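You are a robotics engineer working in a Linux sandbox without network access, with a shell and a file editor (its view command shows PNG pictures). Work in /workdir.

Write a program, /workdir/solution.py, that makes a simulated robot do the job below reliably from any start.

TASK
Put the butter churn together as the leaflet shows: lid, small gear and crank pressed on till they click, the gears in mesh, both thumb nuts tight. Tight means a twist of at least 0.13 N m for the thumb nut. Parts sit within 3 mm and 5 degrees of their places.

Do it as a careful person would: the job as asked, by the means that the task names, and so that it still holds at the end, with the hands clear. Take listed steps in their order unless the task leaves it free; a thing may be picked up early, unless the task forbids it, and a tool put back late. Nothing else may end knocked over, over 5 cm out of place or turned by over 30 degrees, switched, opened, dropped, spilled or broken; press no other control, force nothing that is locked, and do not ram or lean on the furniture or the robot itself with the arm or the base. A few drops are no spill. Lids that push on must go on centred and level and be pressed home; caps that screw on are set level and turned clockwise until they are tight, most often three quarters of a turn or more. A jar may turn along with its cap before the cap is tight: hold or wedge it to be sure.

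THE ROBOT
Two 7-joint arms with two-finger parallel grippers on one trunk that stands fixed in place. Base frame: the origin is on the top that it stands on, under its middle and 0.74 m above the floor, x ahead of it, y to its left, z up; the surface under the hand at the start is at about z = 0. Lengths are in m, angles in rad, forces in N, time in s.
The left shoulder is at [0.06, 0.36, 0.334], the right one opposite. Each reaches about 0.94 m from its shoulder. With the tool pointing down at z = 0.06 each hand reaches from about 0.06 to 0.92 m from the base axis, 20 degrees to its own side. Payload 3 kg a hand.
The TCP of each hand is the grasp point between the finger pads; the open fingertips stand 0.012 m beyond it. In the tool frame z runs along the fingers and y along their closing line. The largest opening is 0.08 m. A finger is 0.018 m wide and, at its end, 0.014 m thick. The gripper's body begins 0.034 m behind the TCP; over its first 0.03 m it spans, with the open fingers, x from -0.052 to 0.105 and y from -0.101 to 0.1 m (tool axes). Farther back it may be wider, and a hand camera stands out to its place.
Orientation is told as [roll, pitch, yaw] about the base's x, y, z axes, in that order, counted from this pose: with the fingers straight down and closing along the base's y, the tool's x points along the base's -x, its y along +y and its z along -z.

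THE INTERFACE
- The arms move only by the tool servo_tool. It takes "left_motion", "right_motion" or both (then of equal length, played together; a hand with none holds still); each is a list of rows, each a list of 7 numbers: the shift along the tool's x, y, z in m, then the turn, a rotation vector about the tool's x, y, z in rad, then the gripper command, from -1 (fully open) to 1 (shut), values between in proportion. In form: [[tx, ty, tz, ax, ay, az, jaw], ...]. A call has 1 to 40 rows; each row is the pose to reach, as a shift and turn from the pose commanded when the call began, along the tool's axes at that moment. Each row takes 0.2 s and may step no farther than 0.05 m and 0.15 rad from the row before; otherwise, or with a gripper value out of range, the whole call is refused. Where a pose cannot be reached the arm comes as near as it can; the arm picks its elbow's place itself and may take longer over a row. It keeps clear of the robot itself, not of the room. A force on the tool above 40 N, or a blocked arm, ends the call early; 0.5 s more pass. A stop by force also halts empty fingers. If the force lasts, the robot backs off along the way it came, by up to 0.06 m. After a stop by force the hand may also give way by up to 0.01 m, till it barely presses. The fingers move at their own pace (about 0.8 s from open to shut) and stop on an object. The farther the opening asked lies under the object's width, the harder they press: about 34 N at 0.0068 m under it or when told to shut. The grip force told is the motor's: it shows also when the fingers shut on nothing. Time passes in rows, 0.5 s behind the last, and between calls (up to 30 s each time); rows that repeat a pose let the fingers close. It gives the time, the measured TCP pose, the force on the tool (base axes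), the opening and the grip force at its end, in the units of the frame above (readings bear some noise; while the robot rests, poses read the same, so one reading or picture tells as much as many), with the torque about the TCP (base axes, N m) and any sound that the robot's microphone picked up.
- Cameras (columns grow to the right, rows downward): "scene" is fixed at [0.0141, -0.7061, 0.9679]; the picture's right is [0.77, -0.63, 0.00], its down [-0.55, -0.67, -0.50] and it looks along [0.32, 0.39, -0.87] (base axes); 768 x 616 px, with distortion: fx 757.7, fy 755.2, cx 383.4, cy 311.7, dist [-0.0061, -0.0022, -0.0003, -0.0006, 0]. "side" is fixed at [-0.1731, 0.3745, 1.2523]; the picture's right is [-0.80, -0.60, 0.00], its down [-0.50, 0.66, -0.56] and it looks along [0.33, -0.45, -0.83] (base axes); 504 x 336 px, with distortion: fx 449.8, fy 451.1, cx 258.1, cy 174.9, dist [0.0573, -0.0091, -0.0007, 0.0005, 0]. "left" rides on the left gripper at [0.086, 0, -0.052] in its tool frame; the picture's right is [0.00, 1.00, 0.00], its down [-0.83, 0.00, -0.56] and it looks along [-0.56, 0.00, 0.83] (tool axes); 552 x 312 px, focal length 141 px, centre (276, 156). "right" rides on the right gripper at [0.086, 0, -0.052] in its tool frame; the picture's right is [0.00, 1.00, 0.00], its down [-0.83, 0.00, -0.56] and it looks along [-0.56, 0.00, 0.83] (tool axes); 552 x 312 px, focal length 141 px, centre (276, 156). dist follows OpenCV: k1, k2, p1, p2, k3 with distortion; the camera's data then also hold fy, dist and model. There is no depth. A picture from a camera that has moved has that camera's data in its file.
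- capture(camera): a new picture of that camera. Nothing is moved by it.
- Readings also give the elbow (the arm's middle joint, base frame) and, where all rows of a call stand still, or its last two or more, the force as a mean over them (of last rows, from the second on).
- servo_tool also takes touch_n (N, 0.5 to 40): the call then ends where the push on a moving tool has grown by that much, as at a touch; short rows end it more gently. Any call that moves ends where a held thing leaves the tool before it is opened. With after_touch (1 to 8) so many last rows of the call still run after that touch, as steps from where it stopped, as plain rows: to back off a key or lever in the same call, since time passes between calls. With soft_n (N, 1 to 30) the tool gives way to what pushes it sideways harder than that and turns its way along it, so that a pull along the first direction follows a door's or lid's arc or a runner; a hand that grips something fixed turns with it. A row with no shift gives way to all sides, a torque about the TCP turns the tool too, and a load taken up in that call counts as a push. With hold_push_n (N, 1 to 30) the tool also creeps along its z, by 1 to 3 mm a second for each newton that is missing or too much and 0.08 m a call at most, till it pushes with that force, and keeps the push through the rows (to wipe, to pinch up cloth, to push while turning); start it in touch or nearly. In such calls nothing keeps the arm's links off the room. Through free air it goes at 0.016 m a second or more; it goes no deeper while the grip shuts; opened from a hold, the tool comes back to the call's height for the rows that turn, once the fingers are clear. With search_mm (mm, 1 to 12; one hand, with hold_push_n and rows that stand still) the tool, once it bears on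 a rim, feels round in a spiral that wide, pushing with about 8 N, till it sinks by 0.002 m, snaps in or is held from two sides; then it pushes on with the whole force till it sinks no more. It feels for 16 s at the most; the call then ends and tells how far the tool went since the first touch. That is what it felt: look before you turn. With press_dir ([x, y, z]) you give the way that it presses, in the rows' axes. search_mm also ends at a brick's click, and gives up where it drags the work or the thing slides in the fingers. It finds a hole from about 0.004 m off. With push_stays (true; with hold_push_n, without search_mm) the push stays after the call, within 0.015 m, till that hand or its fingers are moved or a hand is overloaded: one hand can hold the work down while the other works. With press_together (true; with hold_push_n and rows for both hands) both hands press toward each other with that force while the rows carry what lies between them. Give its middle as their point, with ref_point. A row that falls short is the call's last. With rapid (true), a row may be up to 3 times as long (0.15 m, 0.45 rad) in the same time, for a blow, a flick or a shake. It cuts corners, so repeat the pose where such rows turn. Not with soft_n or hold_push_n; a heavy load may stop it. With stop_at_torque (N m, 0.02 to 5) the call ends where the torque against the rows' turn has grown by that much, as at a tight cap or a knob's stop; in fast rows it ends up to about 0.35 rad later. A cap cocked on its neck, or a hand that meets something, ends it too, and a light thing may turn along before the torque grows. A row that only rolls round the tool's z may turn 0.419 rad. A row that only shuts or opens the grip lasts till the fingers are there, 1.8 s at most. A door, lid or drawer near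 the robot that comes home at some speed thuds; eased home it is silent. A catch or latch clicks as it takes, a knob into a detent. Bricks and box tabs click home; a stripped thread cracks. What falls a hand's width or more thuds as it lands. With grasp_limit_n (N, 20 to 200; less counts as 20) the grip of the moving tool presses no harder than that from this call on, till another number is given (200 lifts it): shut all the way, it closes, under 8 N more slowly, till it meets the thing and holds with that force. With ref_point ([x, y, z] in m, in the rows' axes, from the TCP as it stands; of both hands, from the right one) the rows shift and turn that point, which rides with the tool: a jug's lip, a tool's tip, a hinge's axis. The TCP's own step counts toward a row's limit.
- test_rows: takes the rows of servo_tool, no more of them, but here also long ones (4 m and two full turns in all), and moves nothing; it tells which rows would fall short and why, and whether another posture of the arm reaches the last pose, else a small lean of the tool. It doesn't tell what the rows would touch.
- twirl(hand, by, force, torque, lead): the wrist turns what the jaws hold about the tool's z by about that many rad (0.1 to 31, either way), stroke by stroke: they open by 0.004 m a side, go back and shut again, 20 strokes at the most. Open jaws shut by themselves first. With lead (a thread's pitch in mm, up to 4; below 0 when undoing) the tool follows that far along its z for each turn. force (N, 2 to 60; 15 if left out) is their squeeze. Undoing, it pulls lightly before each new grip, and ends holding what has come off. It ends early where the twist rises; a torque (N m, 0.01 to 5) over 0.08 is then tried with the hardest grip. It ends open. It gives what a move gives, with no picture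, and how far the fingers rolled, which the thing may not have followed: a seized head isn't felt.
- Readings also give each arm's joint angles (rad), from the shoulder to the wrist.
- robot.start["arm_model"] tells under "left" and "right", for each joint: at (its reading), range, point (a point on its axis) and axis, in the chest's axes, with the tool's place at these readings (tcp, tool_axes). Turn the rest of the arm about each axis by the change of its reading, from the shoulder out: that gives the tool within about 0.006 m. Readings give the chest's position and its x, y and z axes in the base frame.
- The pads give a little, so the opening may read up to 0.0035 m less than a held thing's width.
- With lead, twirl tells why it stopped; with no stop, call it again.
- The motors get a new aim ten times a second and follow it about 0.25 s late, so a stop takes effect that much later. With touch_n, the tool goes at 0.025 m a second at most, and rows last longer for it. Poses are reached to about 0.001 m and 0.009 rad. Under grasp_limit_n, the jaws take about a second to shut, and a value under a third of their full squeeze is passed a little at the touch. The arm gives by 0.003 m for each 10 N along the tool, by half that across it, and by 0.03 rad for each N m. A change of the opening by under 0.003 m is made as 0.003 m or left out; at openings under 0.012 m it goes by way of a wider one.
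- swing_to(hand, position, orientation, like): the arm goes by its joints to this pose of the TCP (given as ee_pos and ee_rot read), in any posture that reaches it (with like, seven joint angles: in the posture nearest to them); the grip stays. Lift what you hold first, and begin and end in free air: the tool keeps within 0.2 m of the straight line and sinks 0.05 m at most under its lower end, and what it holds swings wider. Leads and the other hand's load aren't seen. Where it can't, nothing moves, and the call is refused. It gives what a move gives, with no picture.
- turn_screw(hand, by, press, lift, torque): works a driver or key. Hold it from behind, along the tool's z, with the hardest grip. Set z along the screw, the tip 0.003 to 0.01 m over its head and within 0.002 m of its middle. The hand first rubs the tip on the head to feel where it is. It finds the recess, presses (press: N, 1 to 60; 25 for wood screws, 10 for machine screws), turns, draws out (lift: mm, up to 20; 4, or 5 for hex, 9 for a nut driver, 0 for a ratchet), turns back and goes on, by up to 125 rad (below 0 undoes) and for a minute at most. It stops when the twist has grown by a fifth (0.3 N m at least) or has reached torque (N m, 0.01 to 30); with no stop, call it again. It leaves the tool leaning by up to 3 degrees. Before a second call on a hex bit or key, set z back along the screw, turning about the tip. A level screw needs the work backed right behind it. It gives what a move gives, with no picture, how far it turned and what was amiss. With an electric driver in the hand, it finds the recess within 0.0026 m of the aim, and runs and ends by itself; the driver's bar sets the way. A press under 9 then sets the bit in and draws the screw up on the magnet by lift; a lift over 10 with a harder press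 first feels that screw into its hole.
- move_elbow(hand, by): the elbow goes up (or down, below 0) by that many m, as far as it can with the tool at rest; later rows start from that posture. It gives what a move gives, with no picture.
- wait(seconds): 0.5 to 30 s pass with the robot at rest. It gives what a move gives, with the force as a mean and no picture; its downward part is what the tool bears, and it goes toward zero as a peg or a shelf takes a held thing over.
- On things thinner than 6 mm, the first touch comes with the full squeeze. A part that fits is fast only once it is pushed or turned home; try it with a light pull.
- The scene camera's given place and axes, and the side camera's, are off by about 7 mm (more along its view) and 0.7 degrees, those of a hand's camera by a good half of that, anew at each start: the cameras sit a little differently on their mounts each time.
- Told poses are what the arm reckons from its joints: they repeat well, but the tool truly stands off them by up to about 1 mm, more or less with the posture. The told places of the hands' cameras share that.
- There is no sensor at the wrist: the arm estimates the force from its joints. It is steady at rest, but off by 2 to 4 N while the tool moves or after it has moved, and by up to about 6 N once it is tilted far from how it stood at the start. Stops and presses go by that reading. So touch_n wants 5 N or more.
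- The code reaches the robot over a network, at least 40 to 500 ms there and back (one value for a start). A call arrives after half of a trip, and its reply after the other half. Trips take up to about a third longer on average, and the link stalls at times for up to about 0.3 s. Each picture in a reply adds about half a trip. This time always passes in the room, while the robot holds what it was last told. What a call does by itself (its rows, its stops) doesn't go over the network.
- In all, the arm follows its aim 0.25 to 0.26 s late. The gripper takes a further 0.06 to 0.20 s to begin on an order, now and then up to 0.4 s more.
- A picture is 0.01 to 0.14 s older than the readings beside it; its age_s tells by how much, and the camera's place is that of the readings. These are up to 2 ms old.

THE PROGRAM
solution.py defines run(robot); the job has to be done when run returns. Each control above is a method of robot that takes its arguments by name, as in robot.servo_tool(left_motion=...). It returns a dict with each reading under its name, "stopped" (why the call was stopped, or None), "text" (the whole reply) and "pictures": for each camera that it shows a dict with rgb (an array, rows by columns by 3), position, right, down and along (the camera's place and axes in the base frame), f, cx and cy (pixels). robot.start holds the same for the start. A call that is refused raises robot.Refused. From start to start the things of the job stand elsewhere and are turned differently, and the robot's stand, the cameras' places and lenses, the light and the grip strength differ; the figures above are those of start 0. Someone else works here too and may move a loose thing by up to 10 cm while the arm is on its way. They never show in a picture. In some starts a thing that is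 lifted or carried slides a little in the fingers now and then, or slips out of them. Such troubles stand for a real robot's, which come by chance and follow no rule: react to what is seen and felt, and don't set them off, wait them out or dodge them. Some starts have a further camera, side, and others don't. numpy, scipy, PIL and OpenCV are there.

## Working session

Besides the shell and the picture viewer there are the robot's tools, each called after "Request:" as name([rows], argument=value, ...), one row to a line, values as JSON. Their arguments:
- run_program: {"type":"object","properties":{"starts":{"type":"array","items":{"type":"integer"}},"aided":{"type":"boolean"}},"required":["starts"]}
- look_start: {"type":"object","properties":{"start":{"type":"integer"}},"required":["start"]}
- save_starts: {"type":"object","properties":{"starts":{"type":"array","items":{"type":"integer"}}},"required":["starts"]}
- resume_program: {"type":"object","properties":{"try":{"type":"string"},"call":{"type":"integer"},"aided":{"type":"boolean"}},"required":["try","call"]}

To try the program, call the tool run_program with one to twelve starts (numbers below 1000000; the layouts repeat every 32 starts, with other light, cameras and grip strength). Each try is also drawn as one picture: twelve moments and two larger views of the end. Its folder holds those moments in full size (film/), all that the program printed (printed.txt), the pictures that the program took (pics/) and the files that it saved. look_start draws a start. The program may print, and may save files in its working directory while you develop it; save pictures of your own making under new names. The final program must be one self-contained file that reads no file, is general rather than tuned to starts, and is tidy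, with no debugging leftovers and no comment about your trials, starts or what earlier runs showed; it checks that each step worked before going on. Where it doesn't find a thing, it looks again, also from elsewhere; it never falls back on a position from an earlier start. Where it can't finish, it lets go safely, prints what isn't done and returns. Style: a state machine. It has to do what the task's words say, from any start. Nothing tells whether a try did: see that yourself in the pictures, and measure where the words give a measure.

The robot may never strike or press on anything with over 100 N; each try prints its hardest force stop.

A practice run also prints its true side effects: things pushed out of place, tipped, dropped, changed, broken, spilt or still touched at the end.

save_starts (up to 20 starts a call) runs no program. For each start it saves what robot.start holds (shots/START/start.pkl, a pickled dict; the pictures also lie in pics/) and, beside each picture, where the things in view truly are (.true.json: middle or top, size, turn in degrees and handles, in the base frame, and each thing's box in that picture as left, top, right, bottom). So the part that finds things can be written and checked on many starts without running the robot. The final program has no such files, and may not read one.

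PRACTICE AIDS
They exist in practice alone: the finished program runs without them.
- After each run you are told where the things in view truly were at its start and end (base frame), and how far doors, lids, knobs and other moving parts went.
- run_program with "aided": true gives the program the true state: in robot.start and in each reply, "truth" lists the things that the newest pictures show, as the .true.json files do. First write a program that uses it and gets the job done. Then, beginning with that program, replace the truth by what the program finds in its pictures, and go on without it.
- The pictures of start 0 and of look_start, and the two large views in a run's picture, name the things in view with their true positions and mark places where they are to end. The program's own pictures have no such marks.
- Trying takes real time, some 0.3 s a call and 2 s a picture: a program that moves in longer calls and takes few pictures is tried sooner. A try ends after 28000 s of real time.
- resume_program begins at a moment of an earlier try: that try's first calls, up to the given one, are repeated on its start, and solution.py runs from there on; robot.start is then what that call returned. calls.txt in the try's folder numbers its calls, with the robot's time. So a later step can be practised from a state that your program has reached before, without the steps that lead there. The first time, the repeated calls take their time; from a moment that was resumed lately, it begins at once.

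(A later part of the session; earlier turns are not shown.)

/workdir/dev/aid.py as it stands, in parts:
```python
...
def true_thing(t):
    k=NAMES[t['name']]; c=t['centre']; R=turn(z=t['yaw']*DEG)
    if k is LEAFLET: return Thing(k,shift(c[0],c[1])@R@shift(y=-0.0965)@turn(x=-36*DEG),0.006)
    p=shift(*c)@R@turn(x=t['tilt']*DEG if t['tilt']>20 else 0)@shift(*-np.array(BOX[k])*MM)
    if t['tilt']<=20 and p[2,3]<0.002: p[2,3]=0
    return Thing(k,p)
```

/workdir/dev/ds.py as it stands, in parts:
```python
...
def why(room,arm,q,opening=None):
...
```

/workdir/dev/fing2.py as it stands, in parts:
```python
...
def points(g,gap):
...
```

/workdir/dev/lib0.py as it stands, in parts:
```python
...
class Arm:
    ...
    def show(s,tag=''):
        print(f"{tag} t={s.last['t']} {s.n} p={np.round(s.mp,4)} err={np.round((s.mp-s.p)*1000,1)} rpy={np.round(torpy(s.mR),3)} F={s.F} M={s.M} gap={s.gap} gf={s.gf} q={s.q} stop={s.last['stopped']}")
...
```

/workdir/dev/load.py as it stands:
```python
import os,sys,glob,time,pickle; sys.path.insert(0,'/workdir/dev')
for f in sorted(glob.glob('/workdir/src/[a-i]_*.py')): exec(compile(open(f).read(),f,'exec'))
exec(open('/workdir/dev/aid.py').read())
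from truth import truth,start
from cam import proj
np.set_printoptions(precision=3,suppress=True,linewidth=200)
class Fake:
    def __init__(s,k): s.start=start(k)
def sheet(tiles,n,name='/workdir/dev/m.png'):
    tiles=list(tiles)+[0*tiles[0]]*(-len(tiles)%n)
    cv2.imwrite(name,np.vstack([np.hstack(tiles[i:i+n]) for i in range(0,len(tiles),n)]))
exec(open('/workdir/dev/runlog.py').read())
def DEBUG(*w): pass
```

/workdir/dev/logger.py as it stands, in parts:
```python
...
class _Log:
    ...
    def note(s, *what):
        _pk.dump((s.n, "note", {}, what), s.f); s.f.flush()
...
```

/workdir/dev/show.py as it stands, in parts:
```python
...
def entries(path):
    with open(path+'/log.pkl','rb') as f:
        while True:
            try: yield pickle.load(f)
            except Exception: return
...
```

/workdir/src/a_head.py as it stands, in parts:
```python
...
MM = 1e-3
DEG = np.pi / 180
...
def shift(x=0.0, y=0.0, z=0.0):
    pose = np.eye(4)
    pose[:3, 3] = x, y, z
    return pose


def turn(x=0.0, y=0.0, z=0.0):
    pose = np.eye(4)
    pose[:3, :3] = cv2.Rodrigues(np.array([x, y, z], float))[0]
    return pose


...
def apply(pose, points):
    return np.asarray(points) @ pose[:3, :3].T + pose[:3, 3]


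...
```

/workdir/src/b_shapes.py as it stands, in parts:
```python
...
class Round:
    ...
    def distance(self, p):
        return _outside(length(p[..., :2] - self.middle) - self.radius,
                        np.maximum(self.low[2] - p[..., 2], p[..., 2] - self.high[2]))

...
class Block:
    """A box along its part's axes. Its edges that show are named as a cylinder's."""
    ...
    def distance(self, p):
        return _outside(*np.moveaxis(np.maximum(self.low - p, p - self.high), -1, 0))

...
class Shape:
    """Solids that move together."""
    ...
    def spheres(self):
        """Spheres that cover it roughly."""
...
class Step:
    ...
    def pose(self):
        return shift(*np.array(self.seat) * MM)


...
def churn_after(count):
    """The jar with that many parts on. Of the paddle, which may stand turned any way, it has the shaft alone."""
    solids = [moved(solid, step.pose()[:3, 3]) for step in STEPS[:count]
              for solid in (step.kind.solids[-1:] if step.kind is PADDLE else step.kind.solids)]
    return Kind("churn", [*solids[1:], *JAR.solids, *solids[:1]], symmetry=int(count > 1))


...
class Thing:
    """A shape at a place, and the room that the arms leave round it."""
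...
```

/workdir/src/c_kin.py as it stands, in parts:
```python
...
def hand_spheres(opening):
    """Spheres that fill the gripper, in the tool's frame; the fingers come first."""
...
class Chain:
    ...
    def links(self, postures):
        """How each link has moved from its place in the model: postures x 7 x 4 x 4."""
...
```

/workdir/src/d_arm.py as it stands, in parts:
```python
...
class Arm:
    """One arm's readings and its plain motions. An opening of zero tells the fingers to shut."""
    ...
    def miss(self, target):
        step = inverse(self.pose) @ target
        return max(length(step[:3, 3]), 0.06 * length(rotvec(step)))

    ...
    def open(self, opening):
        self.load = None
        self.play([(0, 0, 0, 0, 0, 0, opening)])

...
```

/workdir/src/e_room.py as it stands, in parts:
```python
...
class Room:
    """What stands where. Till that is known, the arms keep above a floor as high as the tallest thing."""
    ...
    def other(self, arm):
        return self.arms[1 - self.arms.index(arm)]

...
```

Request:
run_program(starts=[64,66,67,68,69,70,71,73,74,75,77,78], aided=true)

```text
start 64: the program did not end by itself; ended at 162 s after 72 calls; force stops 0; side effects: none; picture: runs/023_start64/film.png
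truly, at the start (base frame, m): butter churn jar middle [0.231, -0.254, 0.063], turned 158.0 degrees; maple paddle middle [0.492, -0.096, 0.074], turned 70.0 degrees; large gear middle [0.193, 0.073, 0.029], turned 67.0 degrees; gear bridge middle [0.324, -0.418, 0.005], turned -81.0 degrees; black sleeve middle [0.442, -0.193, 0.016], turned 138.0 degrees; black sleeve middle [0.367, 0.088, 0.016], turned 110.0 degrees; butter churn lid middle [0.479, -0.311, 0.034], turned -101.0 degrees; small gear middle [0.272, 0.155, 0.008], turned 104.0 degrees; thumb nut middle [0.529, -0.48, 0.007], turned 94.0 degrees; thumb nut middle [0.539, -0.596, 0.007], turned 161.0 degrees; butter churn crank middle [0.226, -0.581, 0.012], turned 96.0 degrees; butter churn leaflet middle [0.686, -0.265, 0.133], turned -89.0 degrees
truly, at the end (base frame, m): butter churn jar middle [0.231, -0.254, 0.063], turned 158.0 degrees; maple paddle middle [0.492, -0.096, 0.074], turned 70.0 degrees; large gear middle [0.193, 0.073, 0.029], turned 67.0 degrees; gear bridge middle [0.324, -0.418, 0.005], turned -81.0 degrees; black sleeve middle [0.442, -0.193, 0.016], turned 138.0 degrees; black sleeve middle [0.367, 0.088, 0.016], turned 110.0 degrees; butter churn lid middle [0.479, -0.311, 0.034], turned -101.0 degrees; small gear middle [0.272, 0.155, 0.008], turned 104.0 degrees; thumb nut middle [0.529, -0.48, 0.007], turned 94.0 degrees; thumb nut middle [0.539, -0.596, 0.007], turned 161.0 degrees; butter churn crank middle [0.226, -0.581, 0.012], turned 96.0 degrees; butter churn leaflet middle [0.686, -0.265, 0.133], turned -89.0 degrees

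start 66: the simulator could not run this start; take another

start 67: the simulator could not run this start; take another

start 68: the simulator could not run this start; take another

start 69: the simulator could not run this start; take another

start 70: the simulator could not run this start; take another

start 71: the program ran to its end; ended at 1248 s after 660 calls; force stops 0; side effects: none; picture: runs/023_start71/film.png
truly, at the start (base frame, m): butter churn jar middle [0.261, -0.306, 0.063], turned 150.0 degrees; maple paddle middle [0.286, -0.081, 0.074], turned -132.0 degrees; large gear middle [0.145, -0.239, 0.029], turned -115.0 degrees; gear bridge middle [0.463, -0.36, 0.005], turned -51.0 degrees; black sleeve middle [0.151, 0.017, 0.016], turned -144.0 degrees; black sleeve middle [0.182, -0.016, 0.016], turned 170.0 degrees; butter churn lid middle [0.427, -0.158, 0.034], turned 46.0 degrees; small gear middle [0.314, 0.14, 0.008], turned -90.0 degrees; thumb nut middle [0.313, -0.43, 0.007], turned 47.0 degrees; thumb nut middle [0.383, -0.448, 0.007], turned 92.0 degrees; butter churn crank middle [0.665, -0.377, 0.012], turned 87.0 degrees; butter churn leaflet middle [0.561, -0.01, 0.133], turned -44.0 degrees
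truly, at the end (base frame, m): butter churn jar middle [0.273, -0.305, 0.063], turned 142.0 degrees; maple paddle middle [0.273, -0.305, 0.082], turned 154.0 degrees; large gear middle [0.309, -0.3, 0.171], turned -168.0 degrees; gear bridge middle [0.293, -0.303, 0.166], turned -84.0 degrees; black sleeve middle [0.269, -0.263, 0.146], turned -148.0 degrees; black sleeve middle [0.278, -0.347, 0.146], turned 171.0 degrees; butter churn lid middle [0.273, -0.304, 0.151], turned -84.0 degrees; thumb nut middle [0.269, -0.263, 0.178], turned 86.0 degrees; thumb nut middle [0.278, -0.346, 0.178], turned 146.0 degrees; butter churn crank middle [0.333, -0.283, 0.208], turned 37.0 degrees
pick: the fingers did not close on the paddle
pick: stopped in row 2 (left hand): the arm was blocked (forearm on something outside); the commanded pose is now the measured one
The butter churn is put together.
[calls 660 sim 1248 real 3868 cpu 301]

start 73: the simulator could not run this start; take another

start 74: the simulator could not run this start; take another

start 75: the program ran to its end; ended at 1285 s after 520 calls; force stops 0; side effects: none; picture: runs/023_start75/film.png
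truly, at the start (base frame, m): butter churn jar middle [0.297, -0.192, 0.063], turned -53.0 degrees; maple paddle middle [0.458, -0.072, 0.074], turned -78.0 degrees; large gear middle [0.239, -0.012, 0.029], turned 65.0 degrees; gear bridge middle [0.306, -0.371, 0.005], turned -69.0 degrees; black sleeve middle [0.466, 0.026, 0.016], turned 84.0 degrees; black sleeve middle [0.293, 0.057, 0.016], turned -125.0 degrees; butter churn lid middle [0.454, -0.442, 0.034], turned -84.0 degrees; small gear middle [0.451, -0.248, 0.008], turned -26.0 degrees; thumb nut middle [0.589, -0.516, 0.007], turned -98.0 degrees; thumb nut middle [0.315, -0.504, 0.007], turned 85.0 degrees; butter churn crank middle [0.321, -0.608, 0.012], turned -175.0 degrees; butter churn leaflet middle [0.656, -0.246, 0.133], turned -87.0 degrees
truly, at the end (base frame, m): butter churn jar middle [0.297, -0.194, 0.063], turned -52.0 degrees; maple paddle middle [0.297, -0.194, 0.082], turned -115.0 degrees; large gear middle [0.239, -0.012, 0.029], turned 65.0 degrees; gear bridge middle [0.306, -0.371, 0.005], turned -69.0 degrees; black sleeve middle [0.466, 0.026, 0.016], turned 84.0 degrees; black sleeve middle [0.293, 0.057, 0.016], turned -125.0 degrees; butter churn lid middle [0.297, -0.194, 0.151], turned -53.0 degrees; small gear middle [0.451, -0.248, 0.008], turned -26.0 degrees; thumb nut middle [0.589, -0.516, 0.007], turned -98.0 degrees; thumb nut middle [0.315, -0.504, 0.007], turned 85.0 degrees; butter churn crank middle [0.321, -0.608, 0.012], turned -175.0 degrees
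pick: the fingers did not close on the small gear
pick: the fingers did not close on the small gear
pick: the fingers did not close on the small gear
pick: the fingers did not close on the small gear
pick: the fingers did not close on the small gear
pick: the fingers did not close on the small gear
pick: the fingers did not close on the small gear
pick: the fingers did not close on the small gear
Not done: small gear, large gear, sleeve, sleeve, bridge, thumb nut, thumb nut, crank
[calls 520 sim 1284 real 3225 cpu 395]

start 77: the program ran to its end; ended at 1504 s after 783 calls; force stops 0; side effects: none; picture: runs/023_start77/film.png
truly, at the start (base frame, m): butter churn jar middle [0.279, -0.194, 0.063], turned -134.0 degrees; maple paddle middle [0.472, -0.155, 0.074], turned -134.0 degrees; large gear middle [0.123, 0.1, 0.029], turned 139.0 degrees; gear bridge middle [0.494, -0.375, 0.005], turned -43.0 degrees; black sleeve middle [0.128, -0.014, 0.016], turned 88.0 degrees; black sleeve middle [0.364, -0.143, 0.016], turned -51.0 degrees; butter churn lid middle [0.602, -0.283, 0.034], turned 122.0 degrees; small gear middle [0.253, -0.059, 0.008], turned 38.0 degrees; thumb nut middle [0.25, -0.311, 0.007], turned -165.0 degrees; thumb nut middle [0.645, -0.421, 0.007], turned -89.0 degrees; butter churn crank middle [0.74, -0.346, 0.012], turned -21.0 degrees; butter churn leaflet middle [0.575, 0.039, 0.133], turned -45.0 degrees
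truly, at the end (base frame, m): butter churn jar middle [0.287, -0.187, 0.063], turned -138.0 degrees; maple paddle middle [0.287, -0.187, 0.082], turned -156.0 degrees; large gear middle [0.318, -0.169, 0.171], turned 6.0 degrees; gear bridge middle [0.304, -0.178, 0.166], turned -60.0 degrees; black sleeve middle [0.308, -0.224, 0.146], turned 97.0 degrees; black sleeve middle [0.266, -0.151, 0.146], turned -73.0 degrees; butter churn lid middle [0.287, -0.187, 0.151], turned -60.0 degrees; small gear middle [0.287, -0.187, 0.151], turned -90.0 degrees; thumb nut middle [0.266, -0.151, 0.178], turned 148.0 degrees; thumb nut middle [0.308, -0.224, 0.178], turned -58.0 degrees; butter churn crank middle [0.325, -0.142, 0.208], turned 75.0 degrees
pick: stopped in row 2 (right hand): the arm was blocked (upper arm on the other arm); the commanded pose is now the measured one
pick: stopped in row 2 (right hand): the arm was blocked (upper arm on the other arm); the commanded pose is now the measured one
pick: stopped in row 2 (right hand): the arm was blocked; the commanded pose is now the measured one
The butter churn is put together.
[calls 779 sim 1504 real 4344 cpu 276]

start 78: the program ran to its end; ended at 1315 s after 608 calls; force stops 0; side effects: none; picture: runs/023_start78/film.png
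truly, at the start (base frame, m): butter churn jar middle [0.457, -0.272, 0.063], turned -111.0 degrees; maple paddle middle [0.592, 0.097, 0.074], turned -29.0 degrees; large gear middle [0.286, 0.022, 0.029], turned 109.0 degrees; gear bridge middle [0.197, -0.302, 0.005], turned -57.0 degrees; black sleeve middle [0.327, -0.303, 0.016], turned -57.0 degrees; black sleeve middle [0.378, -0.102, 0.016], turned 33.0 degrees; butter churn lid middle [0.471, -0.437, 0.034], turned -83.0 degrees; small gear middle [0.226, -0.416, 0.008], turned 44.0 degrees; thumb nut middle [0.471, -0.566, 0.007], turned -32.0 degrees; thumb nut middle [0.268, -0.569, 0.007], turned -109.0 degrees; butter churn crank middle [0.242, -0.198, 0.012], turned -179.0 degrees; butter churn leaflet middle [0.695, -0.255, 0.133], turned -90.0 degrees
truly, at the end (base frame, m): butter churn jar middle [0.459, -0.272, 0.063], turned -114.0 degrees; maple paddle middle [0.459, -0.272, 0.082], turned -119.0 degrees; large gear middle [0.495, -0.266, 0.171], turned 63.0 degrees; gear bridge middle [0.479, -0.268, 0.166], turned -82.0 degrees; black sleeve middle [0.452, -0.23, 0.146], turned -66.0 degrees; black sleeve middle [0.466, -0.313, 0.146], turned -28.0 degrees; butter churn lid middle [0.459, -0.272, 0.151], turned -82.0 degrees; small gear middle [0.459, -0.272, 0.151], turned 157.0 degrees; thumb nut middle [0.465, -0.313, 0.178], turned 2.0 degrees; thumb nut middle [0.453, -0.23, 0.178], turned 128.0 degrees; butter churn crank middle [0.522, -0.255, 0.208], turned 23.0 degrees
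pick: stopped in row 9 (left hand): the arm was blocked (arm near the other arm); the commanded pose is now the measured one
The butter churn is put together.
[calls 606 sim 1315 real 4114 cpu 245]
```

```bash
cd /workdir; free -m; ls runs | tail -14; ls -la runs/023_start64; cat runs/023_start64/printed.txt; tail -3 runs/023_start64/calls.txt | cut -c1-300; dmesg 2>/dev/null | tail -3; python dev/show.py runs/023_start64 | cut -c1-1500 | tail -5
```

```text
               total        used        free      shared  buff/cache   available
Mem:            3984         297        3760          13         102        3687
Swap:              0           0           0
022_start51
022_start60
023_start64
023_start66
023_start67
023_start68
023_start69
023_start70
023_start71
023_start73
023_start74
023_start75
023_start77
023_start78
total 10460
drwxr-xr-x  4 agent agent    4096 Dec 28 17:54 .
drwxr-xr-x 61 agent agent    4096 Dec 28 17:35 ..
-rw-r--r--  1 agent agent    1356 Jan  1  1970 calls.txt
drwxr-xr-x  2 agent agent    4096 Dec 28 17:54 film
-rw-r--r--  1 agent agent 1421372 Jan  1  1970 film.png
-rw-r--r--  1 agent agent 9167895 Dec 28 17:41 log.pkl
drwxr-xr-x  2 agent agent    4096 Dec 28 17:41 pics
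-rw-r--r--  1 agent agent       0 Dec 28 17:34 printed.txt
-rw-r--r--  1 agent agent   90114 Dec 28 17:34 solution.py
70 159.2 s swing_to
71 161.5 s swing_to
72 161.7 s capture
 <START c0 t0>
 <SURVEY c1 t2> polish leaflet [(36, 1.19, 1.49)]; polish paddle [(0, 1.13, 1.62), (90, 0.52, 0.83), (112, 0.46, 0.78)]; polish lid [(0, 1.31, 1.87), (0, 1.21, 1.77), (0, 1.18, 1.74), (0, 1.17, 1.72)]; polish large gear [(0, 1.34, 1.8), (112, 1.03, 1.26)]; polish bridge [(0, 1.18, 1.66)]; polish crank [(81, 1.24, 1.66)]; polish sleeve [(0, 1.29, 1.83), (90, 0.7, 1.01), (90, 0.62, 0.94)]; polish sleeve [(0, 1.28, 1.8), (90, 0.95, 1.27), (90, 0.93, 1.25)]; polish thumb nut [(0, 1.42, 1.94), (180, 1.27, 1.66), (90, 1.08, 1.46), (90, 1.01, 1.4)]; polish thumb nut [(0, 1.39, 1.88), (180, 1.22, 1.57), (90, 0.96, 1.33), (90, 0.95, 1.32)]; polish small gear [(0, 1.3, 1.77), (180, 1.31, 1.69), (90, 1.23, 1.58), (124, 1.13, 1.48)]; polish churn [(0, 0.89, 1.26)];
```

```bash
cd /workdir && python dev/show.py runs/023_start75 locate,polish,take,gearlike | cut -c1-1400 | head -9
```

```text
 <START c0 t0>
 <SURVEY c2 t2> polish leaflet [(36, 0.98, 1.28)]; polish paddle [(0, 1.07, 1.56), (112, 0.41, 0.7), (90, 0.4, 0.69)]; polish lid [(0, 1.23, 1.79), (0, 1.17, 1.74), (0, 1.14, 1.7), (0, 1.12, 1.68)]; polish churn [(0, 0.87, 1.32)]; polish large gear [(0, 1.14, 1.56), (112, 0.6, 0.8)]; polish bridge [(0, 1.0, 1.47)]; polish crank [(81, 1.13, 1.5)]; polish sleeve [(0, 1.43, 1.96), (90, 0.9, 1.31), (90, 0.89, 1.3)]; polish sleeve [(0, 1.31, 1.82), (90, 0.69, 0.97), (90, 0.66, 0.94)]; polish thumb nut [(0, 1.59, 2.15), (180, 1.39, 1.8), (90, 1.01, 1.44), (90, 0.98, 1.41)]; polish thumb nut [(0, 1.22, 1.74), (180, 1.23, 1.63), (90, 0.98, 1.37), (90, 0.97, 1.36)]; polish small gear [(180, 1.42, 1.81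), (124, 1.35, 1.72), (0, 1.02, 1.5), (124, 1.12, 1.48)];
 <PLAN0 c26 t45> <PICK c26 t45> locate paddle [(1.56)] [457.8 -72.5   0. ] 0; polish paddle [(90, 0.55, 0.82), (112, 0.46, 0.75)]; locate paddle [(1.37), (0.55)] [458.1 -73.    0. ] 0; take 7.9 [  1.   -0.7 137.9]; <AIM c37 t94> locate churn [(1.3)] [ 296.2 -192.4    0. ] 0; locate churn [(1.27)] [ 295.8 -192.6    0. ] 0; <SEAT c43 t104> <CHECK c44 t112> polish churn [(0, 1.24, 1.36)];
 <PLAN1 c48 t116> <PICK c48 t116> polish lid [(0, 1.41, 1.92), (0, 1.34, 1.85), (0, 1.28, 1.79), (0, 1.27, 1.78)]; locate lid [(1.41), (1.41)] [ 455.4 -441.4    0. ] 0; polish lid [(0, 1.51, 2.02), (0, 1.48, 1.99), (0, 1.42, 1.93), (0, 1.33, 1.84)]; locate lid [(1.59), (1.51)] [ 455.7 -441.3    0. ] 0; take 23.7 [ 0.4 -0.1 25.9]; <STAGE c61 t144>
 <PLAN1 c69 t158> <PICK c69 t158> locate lid [(1.63)] [389.5 -50.6   0. ] 0; locate lid [(1.62)] [389.1 -50.6   0. ] 0; take 23.2 [-0.5  0.  26.3]; <AIM c82 t180> locate churn [(1.26)] [ 296.6 -192.1    0. ] 0; locate churn [(1.31)] [ 296.7 -192.6    0. ] 0; <SEAT c88 t188> <PRESS c89 t196> <CHECK c90 t205> polish churn [(0, 1.42, 1.54)];
 <PLAN2 c94 t217> <PICK c94 t217> polish small gear [(180, 1.41, 1.82), (124, 1.23, 1.66), (90, 1.08, 1.51), (90, 1.08, 1.51)]; locate small gear [(1.63), (1.41)] [ 450.8 -248.3    0. ] 0; polish small gear [(180, 1.14, 1.57), (124, 1.15, 1.56), (90, 1.0, 1.43), (124, 0.92, 1.33)]; locate small gear [(1.5), (1.14)] [ 450.5 -248.4    0. ] 0; gearlike small gear 0.62; take 0.0 [ 1.8  0.2 31.1];
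 <RECOVER c104 t237>
 <SURVEY c106 t240>
 <PLAN2 c154 t362> <PICK c154 t362> polish small gear [(180, 1.33, 1.73), (124, 1.23, 1.66), (90, 1.07, 1.49), (90, 0.97, 1.39)]; locate small gear [(1.52), (1.33)] [ 451.9 -249.9    0. ] 0; polish small gear [(180, 1.05, 1.47), (124, 1.01, 1.4), (90, 0.99, 1.4), (124, 0.87, 1.26)]; locate small gear [(1.6), (1.05)] [ 451.3 -248.9    0. ] 0; gearlike small gear 0.69; take 0.0 [ 6.4  0.  31. ];
```

```bash
cd /workdir && python dev/show.py runs/023_start75 calls,take 94 105 | cut -c1-260; python - <<'EOF'
import sys; sys.path.insert(0,'dev'); import show,numpy as np
np.set_printoptions(precision=2,suppress=True)
for n,name,kw,r in show.entries('runs/023_start75'):
    if name!='note' and n in(100,102,103,104): print(n,name,r['text'][:600].replace('\n',' | '),'\n')
EOF
```

```text
  94 servo l 2 {} p=[ 296.4 -192.5  272.1] r=[  0.   -0.4 -10.4] F=[ 0.5 -1.3 -3.3] Mz=-0.09 g=35.2 
 <PLAN2 c94 t217> <PICK c94 t217>
  95 servo l 1 {} p=[ 296.4 -192.7  271.5] r=[  0.   -0.3 -10.4] F=[ 0.3 -1.2 -3.3] Mz=-0.09 g=27.1 
  96 swing l 0 {} p=[ 452.6 -246.9  258.3] r=[-0.2  0.2 15.1] F=[ 0.  -0.9 -0.3] Mz=-0.05 g=27.1 
  97 servo l 1 {} p=[ 450.7 -247.1  257.6] r=[ 0.3 -0.3 15. ] F=[ 0.6 -0.4 -1.2] Mz=0.10 g=27.1 
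  99 servo l 5 {} p=[ 450.3 -248.2   75.9] r=[-0.1  0.2 15. ] F=[ 1.2  0.2 -0.4] Mz=0.19 g=27.1 
  101 servo l 3 {} p=[ 450.9 -249.2   45.2] r=[ 0.1 -0.2 15. ] F=[-0.5 -1.4 -0.9] Mz=0.18 g=27.1 
  102 servo l 2 {} p=[ 450.5 -248.2   46.4] r=[ 0.   0.3 15. ] F=[ 0.4 -0.1 -1.4] Mz=0.06 g=27.1 
  103 servo l 7 {'touch_n': 9} p=[ 453.4 -253.4   31.1] r=[-0.9 -0.4 15.2] F=[ 0.2 -1.5 -0.1] Mz=0.09 g=27.1 
  104 servo l 1 {} p=[ 453.3 -252.9   31.2] r=[-0.8 -0.5 14.8] F=[-1.6 -1.2 -0.9] Mz=0.09 g=0.0  take 0.0 [ 1.8  0.2 31.1];
 <RECOVER c104 t237>
  105 servo l 1 {} p=[ 454.4 -252.9   32.1] r=[-1.4 -0.6 15. ] F=[-0.3 -0.9 -0.3] Mz=0.09 g=12.0 
100 capture taken 

102 servo_tool t: 233.1 | left_ee_pos: [0.4505, -0.2482, 0.0464] | left_ee_rot: [0.0, 0.005, 0.262] | left_wrist_force: [0.4, -0.1, -1.4] | left_moment: [0.0, -0.31, 0.06] | left_finger_gap: 0.0271 | left_grip_force: 0.2 | left_joint angles: [1.007, 0.918, -0.009, 1.419, 0.017, 0.806, 1.251] | left_elbow: [0.2221, 0.1059, 0.4601] | right_ee_pos: [-0.3209, -0.7411, 0.6199] | right_ee_rot: [-0.002, -0.004, -0.786] | right_wrist_force: [0.1, -0.4, 0.8] | right_moment: [-0.04, 0.04, 0.09] | right_finger_gap: 0.0347 | right_grip_force: 0.1 | right_joint angles: [-2.279, 0.066, -0.084, 1.232, 0.009, 1.843, -1.574] | right_elbow: [-0.0119, -0.434 

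103 servo_tool t: 235.4 | left_ee_pos: [0.4534, -0.2534, 0.0311] | left_ee_rot: [-0.016, -0.007, 0.265] | left_wrist_force: [0.2, -1.5, -0.1] | left_moment: [0.0, 0.14, 0.09] | left_finger_gap: 0.0271 | left_grip_force: 0.1 | left_joint angles: [1.012, 0.96, -0.014, 1.391, 0.014, 0.775, 1.258] | left_elbow: [0.223, 0.1009, 0.4481] | right_ee_pos: [-0.3212, -0.741, 0.6201] | right_ee_rot: [-0.002, -0.004, -0.786] | right_wrist_force: [0.2, -0.4, 0.8] | right_moment: [-0.04, 0.03, 0.09] | right_finger_gap: 0.0347 | right_grip_force: 0.0 | right_joint angles: [-2.279, 0.066, -0.084, 1.232, 0.009, 1.843, -1.574] | right_elbow: [-0.0119, -0.434 

104 servo_tool t: 236.9 | left_ee_pos: [0.4533, -0.2529, 0.0312] | left_ee_rot: [-0.014, -0.009, 0.258] | left_wrist_force: [-1.6, -1.2, -0.9] | left_mean force: [-1.22, -1.28, -0.76] | left_moment: [0.15, -0.05, 0.09] | left_finger_gap: 0.0 | left_grip_force: 26.5 | left_joint angles: [1.011, 0.958, -0.014, 1.393, 0.012, 0.775, 1.253] | left_elbow: [0.223, 0.1009, 0.4481] | right_ee_pos: [-0.3212, -0.741, 0.62] | right_ee_rot: [-0.002, -0.004, -0.786] | right_wrist_force: [0.1, -0.5, 0.8] | right_mean force: [0.18, -0.4, 0.8] | right_moment: [-0.06, 0.03, 0.08] | right_finger_gap: 0.0347 | right_grip_force: 0.1 | right_joint angles: [-2.279 
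```

```bash
cd /workdir && cat > dev/t27.py <<'EOF'
exec(open('/workdir/dev/ds.py').read())
# calls that fell short or were blocked, with my model's nearest obstacles
import re
for path in sys.argv[1:]:
    room=None; prev=None; print(path)
    for n,name,kw,r in show.entries(path):
        if name=='start':
            class F: start=r
            room=Room([Arm(F,x) for x in('left','right')]); room.floor=0; room.table=Thing(Shape(Block((-3000,3000),(-3000,3000),(-30,0))),np.eye(4)); room.things=[true_thing(t) for t in r.get('truth',[])]
        if name in('note','capture','start'): continue
        before=[a.pose for a in room.arms]
        for a in room.arms: a.note(r)
        k=0 if 'left_motion' in kw or kw.get('hand')=='left' else 1; a=room.arms[k]; miss=0
        if name=='servo_tool':
            row=kw[a.name+'_motion'][-1]; miss=a.miss(before[k]@shift(*row[:3])@turn(*row[3:6]))
        st=r['stopped'] or ''
        if 'blocked' in st or (not st and miss>0.006 and 'hold_push_n' not in kw):
            tail=[l for l in r['text'].splitlines() if not re.match(r'(t:|left_|right_|chest)',l)]
            print(n,name[:5],a.name,f'miss {miss/MM:.0f}',a.pose[:3,3],a.posture.round(2),why(room,a,a.posture),' '.join(tail)[:170]); print('     other',room.other(a).posture.round(2),room.other(a).pose[:3,3])
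print(a.chain.low,a.chain.high)
EOF
export OMP_NUM_THREADS=1; python dev/t27.py runs/023_start{71,75,77,78} | cut -c1-420 | head -50
```

```text
runs/023_start71
262 servo left miss 36 [ 0.5 -0.4  0.1] [ 1.1  1.1  0.   1.  -0.1  0.7  0.2] [(49.8, 'bridge', 27), (55.5, 'jar', 79), (63.4, 'floor', 27)] left joints allow a turn about the tool's z of: [4.189, -2.094] the left forearm leant on something, up to 59 N hardest press of base, trunk or arm so far: 56 N stops so 
     other [ 0.   0.1 -0.   1.2  0.   1.8 -0. ] [ 0.6 -0.4  0.6]
423 servo left miss 7 [ 0.3 -0.3  0.2] [ 1.1  0.7  0.2  1.3 -0.1  1.1  1.5] [(14.9, 'pedR', 79), (40.9, 'other', 79), (47.5, 'jar', 27)] left joints allow a turn about the tool's z of: [5.411, 0.0] hardest press of base, trunk or arm so far: 56 N stops so far: 1
     other [ 0.   0.1 -0.   1.2  0.   1.8  0. ] [ 0.6 -0.4  0.6]
474 servo left miss 7 [ 0.3 -0.3  0.2] [ 1.2  0.8  0.1  1.3 -0.1  1.1  1.5] [(15.4, 'pedR', 79), (42.7, 'jar', 26), (43.6, 'other', 79)] left joints allow a turn about the tool's z of: [5.411, 0.0] hardest press of base, trunk or arm so far: 56 N stops so far: 1
     other [ 0.   0.1 -0.   1.2  0.   1.8  0. ] [ 0.6 -0.4  0.6]
592 servo left miss 7 [ 0.3 -0.3  0.2] [ 1.1  0.5  0.1  1.8 -0.1  0.9  1.7] [(26.8, 'pedR', 79), (40.2, 'other', 79), (45.1, 'jar', 27)] left joints allow a turn about the tool's z of: [5.76, -0.349] hardest press of base, trunk or arm so far: 56 N stops so far: 1
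     other [ 0.   0.1 -0.   1.2  0.   1.9  0. ] [ 0.6 -0.4  0.6]
runs/023_start75
103 servo left miss 12 [ 0.5 -0.3  0. ] [ 1.   1.  -0.   1.4  0.   0.8  1.3] [(-1.2, 'small gear', 27), (18.3, 'floor', 27), (22.3, 'jar', 79)] left joints allow a turn about the tool's z of: [5.411, -1.047] the left forearm leant on something, up to 36 N hardest press of base, trunk or arm so far: 36 N
     other [-2.3  0.1 -0.1  1.2  0.   1.8 -1.6] [-0.3 -0.7  0.6]
106 servo left miss 11 [ 0.5 -0.3  0.2] [ 1.   0.6 -0.   1.4  0.   1.1  1.3] [(141.2, 'jar', 27), (152.0, 'paddle', 47), (176.8, 'other', 79)] left joints allow a turn about the tool's z of: [5.236, -0.873] the left forearm leant on something, up to 35 N hardest press of base, trunk or arm so far: 38 N
     other [-2.3  0.1 -0.1  1.2  0.   1.8 -1.6] [-0.3 -0.7  0.6]
163 servo left miss 12 [ 0.5 -0.3  0. ] [ 1.   1.   0.   1.4 -0.   0.8 -0. ] [(2.9, 'small gear', 19), (18.4, 'floor', 19), (26.9, 'jar', 79)] left joints allow a turn about the tool's z of: [4.014, -2.443] the left forearm leant on something, up to 37 N hardest press of base, trunk or arm so far: 38 N
     other [-2.1  0.1 -0.3  1.2  0.   1.9 -1.6] [-0.3 -0.7  0.6]
166 servo left miss 11 [ 0.5 -0.3  0.2] [ 1.   0.6  0.   1.4 -0.   1.1 -0. ] [(140.9, 'jar', 19), (170.8, 'leaflet', 47), (171.0, 'other', 70)] left joints allow a turn about the tool's z of: [3.84, -2.269] the left forearm leant on something, up to 39 N hardest press of base, trunk or arm so far: 39 N
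     other [-2.1  0.1 -0.3  1.2  0.   1.9 -1.6] [-0.3 -0.7  0.6]
223 servo left miss 10 [ 0.5 -0.3  0. ] [ 1.   1.   0.   1.4 -0.   0.8 -0. ] [(0.6, 'small gear', 27), (17.7, 'floor', 27), (25.5, 'jar', 79)] left joints allow a turn about the tool's z of: [4.014, -2.443] the left forearm leant on something, up to 35 N hardest press of base, trunk or arm so far: 39 N
     other [-2.1  0.1 -0.2  1.2  0.   1.8 -1.6] [-0.3 -0.7  0.6]
226 servo left miss 10 [ 0.5 -0.3  0.2] [ 1.   0.6  0.1  1.4 -0.   1.2 -0. ] [(139.3, 'jar', 19), (170.8, 'leaflet', 47), (171.5, 'paddle', 79)] left joints allow a turn about the tool's z of: [3.84, -2.269] the left forearm leant on something, up to 35 N hardest press of base, trunk or arm so far: 39 N
     other [-2.1  0.1 -0.2  1.2  0.   1.8 -1.6] [-0.3 -0.7  0.6]
282 servo left miss 11 [ 0.5 -0.3  0. ] [ 1.   1.   0.   1.4 -0.   0.8 -0. ] [(2.3, 'small gear', 27), (18.0, 'floor', 27), (27.0, 'jar', 79)] left joints allow a turn about the tool's z of: [4.014, -2.443] the left forearm leant on something, up to 31 N hardest press of base, trunk or arm so far: 39 N
     other [-2.1  0.1 -0.3  1.2  0.   1.9 -1.6] [-0.3 -0.7  0.6]
285 servo left miss 9 [ 0.5 -0.3  0.2] [ 0.9  0.6  0.1  1.4 -0.   1.2 -0. ] [(142.1, 'jar', 19), (171.3, 'leaflet', 47), (173.0, 'other', 70)] left joints allow a turn about the tool's z of: [3.84, -2.269] the left forearm leant on something, up to 32 N hardest press of base, trunk or arm so far: 39 N
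     other [-2.1  0.1 -0.3  1.2  0.   1.9 -1.6] [-0.3 -0.7  0.6]
340 servo left miss 11 [ 0.5 -0.3  0. ] [ 1.   1.   0.   1.4 -0.   0.8 -0. ] [(2.1, 'small gear', 27), (18.4, 'floor', 27), (26.7, 'jar', 79)] left joints allow a turn about the tool's z of: [4.014, -2.443] the left forearm leant on something, up to 36 N hardest press of base, trunk or arm so far: 39 N
     other [-2.1  0.1 -0.2  1.2  0.   1.8 -1.6] [-0.3 -0.7  0.6]
343 servo left miss 10 [ 0.5 -0.3  0.2] [ 1.   0.6  0.   1.4 -0.   1.1 -0. ] [(141.7, 'jar', 19), (170.7, 'leaflet', 47), (172.1, 'paddle', 79)] left joints allow a turn about the tool's z of: [3.84, -2.269] the left forearm leant on something, up to 35 N hardest press of base, trunk or arm so far: 39 N
     other [-2.1  0.1 -0.2  1.2  0.   1.8 -1.6] [-0.3 -0.7  0.6]
398 servo left miss 13 [ 0.5 -0.3  0. ] [ 1.   1.   0.   1.4 -0.1  0.8 -0. ] [(3.3, 'small gear', 27), (19.4, 'floor', 19), (27.0, 'jar', 79)] left joints allow a turn about the tool's z of: [4.014, -2.443] the left forearm leant on something, up to 38 N hardest press of base, trunk or arm so far: 39 N
     other [-2.1  0.1 -0.3  1.2  0.   1.9 -1.6] [-0.3 -0.7  0.6]
401 servo left miss 11 [ 0.5 -0.3  0.2] [ 1.   0.6  0.   1.4 -0.   1.1 -0. ] [(140.0, 'jar', 19), (169.5, 'leaflet', 47), (169.6, 'paddle', 79)] left joints allow a turn about the tool's z of: [3.84, -2.269] the left forearm leant on something, up to 39 N hardest press of base, trunk or arm so far: 40 N
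     other [-2.1  0.1 -0.3  1.2  0.   1.9 -1.6] [-0.3 -0.7  0.6]
456 servo left miss 12 [ 0.5 -0.3  0. ] [ 1.   1.   0.   1.4 -0.   0.8 -0. ] [(2.7, 'small gear', 27), (18.8, 'floor', 27), (26.4, 'jar', 79)] left joints allow a turn about the tool's z of: [4.014, -2.443] the left forearm leant on something, up to 34 N hardest press of base, trunk or arm so far: 40 N
     other [-2.1  0.1 -0.3  1.2  0.   1.9 -1.6] [-0.3 -0.7  0.6]
459 servo left miss 11 [ 0.5 -0.3  0.2] [ 1.   0.6  0.   1.4 -0.   1.1 -0. ] [(139.7, 'jar', 19), (170.9, 'paddle', 79), (171.3, 'leaflet', 47)] left joints allow a turn about the tool's z of: [3.84, -2.269] the left forearm leant on something, up to 35 N hardest press of base, trunk or arm so far: 40 N
     other [-2.1  0.1 -0.3  1.2  0.   1.9 -1.6] [-0.3 -0.7  0.6]
515 servo left miss 12 [ 0.5 -0.3  0. ] [ 1.   1.   0.   1.4 -0.   0.8 -0. ] [(2.4, 'small gear', 19), (17.8, 'floor', 27), (26.0, 'jar', 79)] left joints allow a turn about the tool's z of: [4.014, -2.443] the left forearm leant on something, up to 37 N hardest press of base, trunk or arm so far: 40 N
     other [-2.2  0.1 -0.2  1.2  0.   1.9 -1.6] [-0.3 -0.7  0.6]
518 servo left miss 9 [ 0.5 -0.3  0.2] [ 1.   0.6  0.1  1.4 -0.   1.1 -0. ] [(140.9, 'jar', 19), (172.8, 'leaflet', 47), (172.8, 'paddle', 79)] left joints allow a turn about the tool's z of: [3.84, -2.269] the left forearm leant on something, up to 32 N hardest press of base, trunk or arm so far: 40 N
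     other [-2.1  0.1 -0.2  1.2  0.   1.9 -1.6] [-0.3 -0.7  0.6]
runs/023_start77
385 servo left miss 7 [ 0.3 -0.2  0.2] [ 1.1  0.4  0.1  1.9 -0.   0.8  0.6] [(43.4, 'jar', 27), (55.5, 'other', 70), (100.2, 'pedR', 70)] left joints allow a turn about the tool's z of: [4.712, -1.571]
     other [-1.7  0.1 -0.2  1.2  0.   1.8 -1.6] [-0.1 -0.9  0.6]
398 servo left miss 6 [ 0.3 -0.2  0.2] [ 1.   0.4  0.1  1.9 -0.1  0.8  0.5] [(38.0, 'jar', 26), (55.7, 'other', 70), (96.7, 'pedR', 70)] left joints allow a turn about the tool's z of: [4.712, -1.745]
     other [-1.7  0.1 -0.2  1.2  0.   1.8 -1.6] [-0.1 -0.9  0.6]
417 servo left miss 7 [ 0.3 -0.2  0.2] [ 1.   0.4  0.1  1.9 -0.1  0.8  0.6] [(42.7, 'jar', 19), (56.1, 'other', 70), (100.4, 'pedR', 70)] left joints allow a turn about the tool's z of: [4.712, -1.571]
     other [-1.6  0.1 -0.2  1.2  0.   1.8 -1.6] [-0.1 -0.9  0.6]
451 servo left miss 114 [ 0.2 -0.3  0.2] [ 1.1  1.2  0.5  0.6 -0.2  1.9  0.6] [(9.4, 'other', 70), (34.1, 'pedR', 48), (59.3, 'jar', 26)] left hand out of reach, approached as far as the arm can: row 2 (row 2: the arm would meet the other arm; short by 0.01 m and 0.0 rad) left joints allow a turn about the 
```

```bash
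cd /workdir && ls runs/023_start75/film runs/023_start75/pics | head -30; python - <<'EOF'
import sys; sys.path.insert(0,'dev'); import show,numpy as np
np.set_printoptions(precision=3,suppress=True)
for p,ns in (('75',(103,)),('71',(261,262))):
  for n,name,kw,r in show.entries('runs/023_start'+p):
    if name=='start': print({k:v['position'] for k,v in r['pictures'].items()})
    if name!='note' and n in ns: print(n,r['left_ee_pos'],r['left_ee_rot'],r['left_elbow'],r['text'][-330:].replace('\n',' | '))
EOF
```

```text
runs/023_start75/film:
00_0s.png
01_38s.png
02_89s.png
03_136s.png
04_205s.png
05_259s.png
06_388s.png
07_492s.png
08_706s.png
09_991s.png
10_1101s.png
11_1285s.png

runs/023_start75/pics:
000_left.json
000_left.png
000_right.json
000_right.png
000_scene.json
000_scene.png
000_side.json
000_side.png
006_right.json
006_right.png
008_right.json
008_right.png
011_right.json
011_right.png
013_right.json
{'scene': array([ 0.596, -0.949,  0.688]), 'right': array([ 0.267, -0.497,  0.374]), 'left': array([ 0.471, -0.047,  0.347]), 'side': array([-0.447,  0.419,  0.883])}
103 [0.4534, -0.2534, 0.0311] [-0.016, -0.007, 0.265] [0.223, 0.1009, 0.4481] 3, -1.574] | right_elbow: [-0.0119, -0.4341, 0.6442] | left joints allow a turn about the tool's z of: [5.411, -1.047] | the left forearm leant on something, up to 36 N | chest position: [-0.0003, 0.0002, 0.334] | chest axes: [[1.0, 0.0, 0.0004], [0.0, 1.0, -0.0003], [-0.0004, 0.0003, 1.0]] | hardest press of base, trunk or arm so far: 36 N
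{'scene': array([ 1.004, -0.367,  0.803]), 'right': array([ 0.233, -0.429,  0.383]), 'left': array([ 0.399, -0.017,  0.347]), 'side': array([-0.221, -0.023,  0.902])}Traceback (most recent call last):
  File "<stdin>", line 6, in <module>
KeyError: 'left_ee_pos'
```

View /workdir/runs/023_start75/film.png

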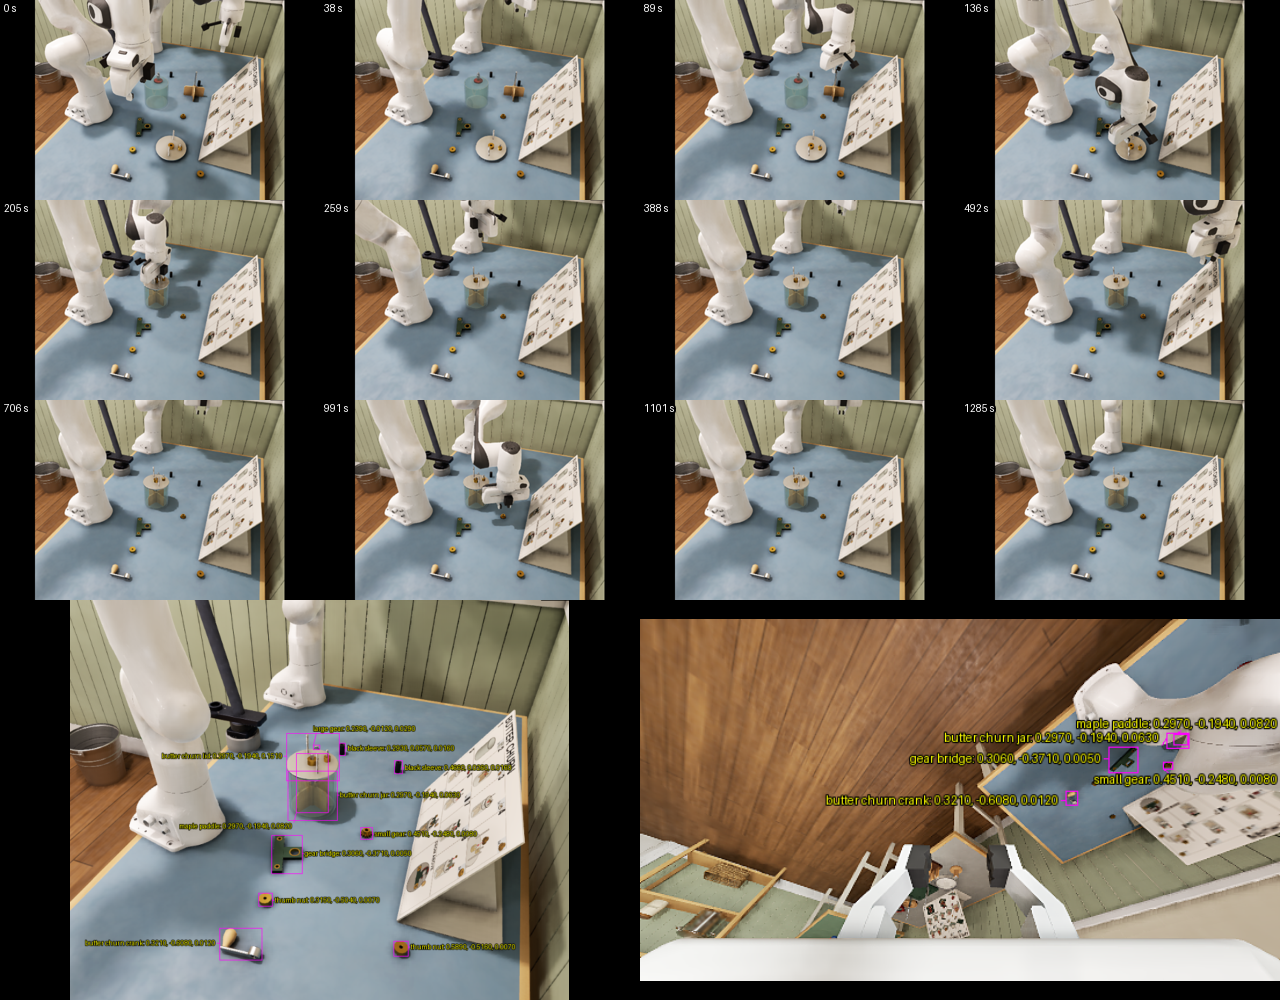

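```bash
cd /workdir && grep -n " 99[0-9]\.\| 98[0-9]\." runs/023_start75/calls.txt | head; cat > dev/t28.py <<'EOF'
exec(open('/workdir/dev/ds.py').read())
path='runs/023_start75'
for n,name,kw,r in show.entries(path):
    if name=='start':
        class F: start=r
        room=Room([Arm(F,x) for x in('left','right')]); room.floor=0; pic=dict(r['pictures']['scene']); pic['rgb']=cv2.imdecode(pic['rgb'],1)
    if name in('note','capture','start'): continue
    for a in room.arms: a.note(r)
    if n==103:
        a=room.arms[0]; ch=Thing(churn_after(2),shift(.297,-.194)@turn(z=-53*DEG)); c,rr=a.chain.spheres(a.posture,hand_spheres(.027))
        print(np.c_[c[0],rr,ch.kind.distance(ch.pose,c[0])-rr][10:18]); print(apply(ch.pose,[(.042,0,.185),(-.042,0,.185)]))
        L=a.chain.links(a.posture)[0]; 
        for k in range(7): print(k,apply(L[k],a.chain.points[k]),L[k][:3,:3]@a.chain.axes[k])
        T=L[4]; W=apply(T,a.chain.points[4])
        print('post in link5 frame', [ (np.array([T[:3,:3]@a.chain.axes[4],T[:3,:3]@a.chain.axes[5],np.cross(T[:3,:3]@a.chain.axes[4],T[:3,:3]@a.chain.axes[5])])@(p-W)) for p in apply(ch.pose,[(.042,0,.185),(-.042,0,.185)])])
        break
EOF
python dev/t28.py; python -c "
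from PIL import Image
im=Image.open('/workdir/runs/023_start75/film/09_991s.png'); print(im.size); w,h=im.size; im.crop((int(w*.3),0,int(w*.85),int(h*.65))).resize((900,850)).save('/workdir/dev/m.png')"
```

```text
390:390 981.5 s servo_tool
391:391 983.9 s swing_to
392:392 986.1 s swing_to
393:393 987.2 s servo_tool
394:394 987.6 s capture
395:395 990.7 s servo_tool
396:396 991.3 s capture
397:397 993.7 s servo_tool
398:398 996.0 s servo_tool
399:399 997.4 s servo_tool
[[ 0.3  0.   0.5  0.1  0.3]
 [ 0.3 -0.   0.4  0.1  0.2]
 [ 0.3 -0.1  0.4  0.1  0.2]
 [ 0.4 -0.1  0.3  0.1  0.2]
 [ 0.4 -0.1  0.3  0.1  0.1]
 [ 0.4 -0.1  0.3  0.1  0.1]
 [ 0.5 -0.1  0.2  0.1  0.1]
 [ 0.4 -0.2  0.2  0.1  0. ]]
[[ 0.3 -0.2  0.2]
 [ 0.3 -0.2  0.2]]
0 [0.1 0.4 0.3] [ 0.  0. -1.]
1 [0.1 0.4 0.3] [ 0.8  0.5 -0. ]
2 [0.2 0.1 0.5] [-0.4  0.7 -0.6]
3 [0.2 0.1 0.4] [0.8 0.5 0. ]
4 [ 0.4 -0.2  0.2] [-0.4  0.6  0.7]
5 [ 0.4 -0.2  0.2] [0.8 0.5 0. ]
6 [ 0.5 -0.3  0.1] [-0.  0.  1.]
post in link5 frame [array([-0. , -0.1,  0. ]), array([ 0. , -0.1,  0.1])]
(640, 400)
```

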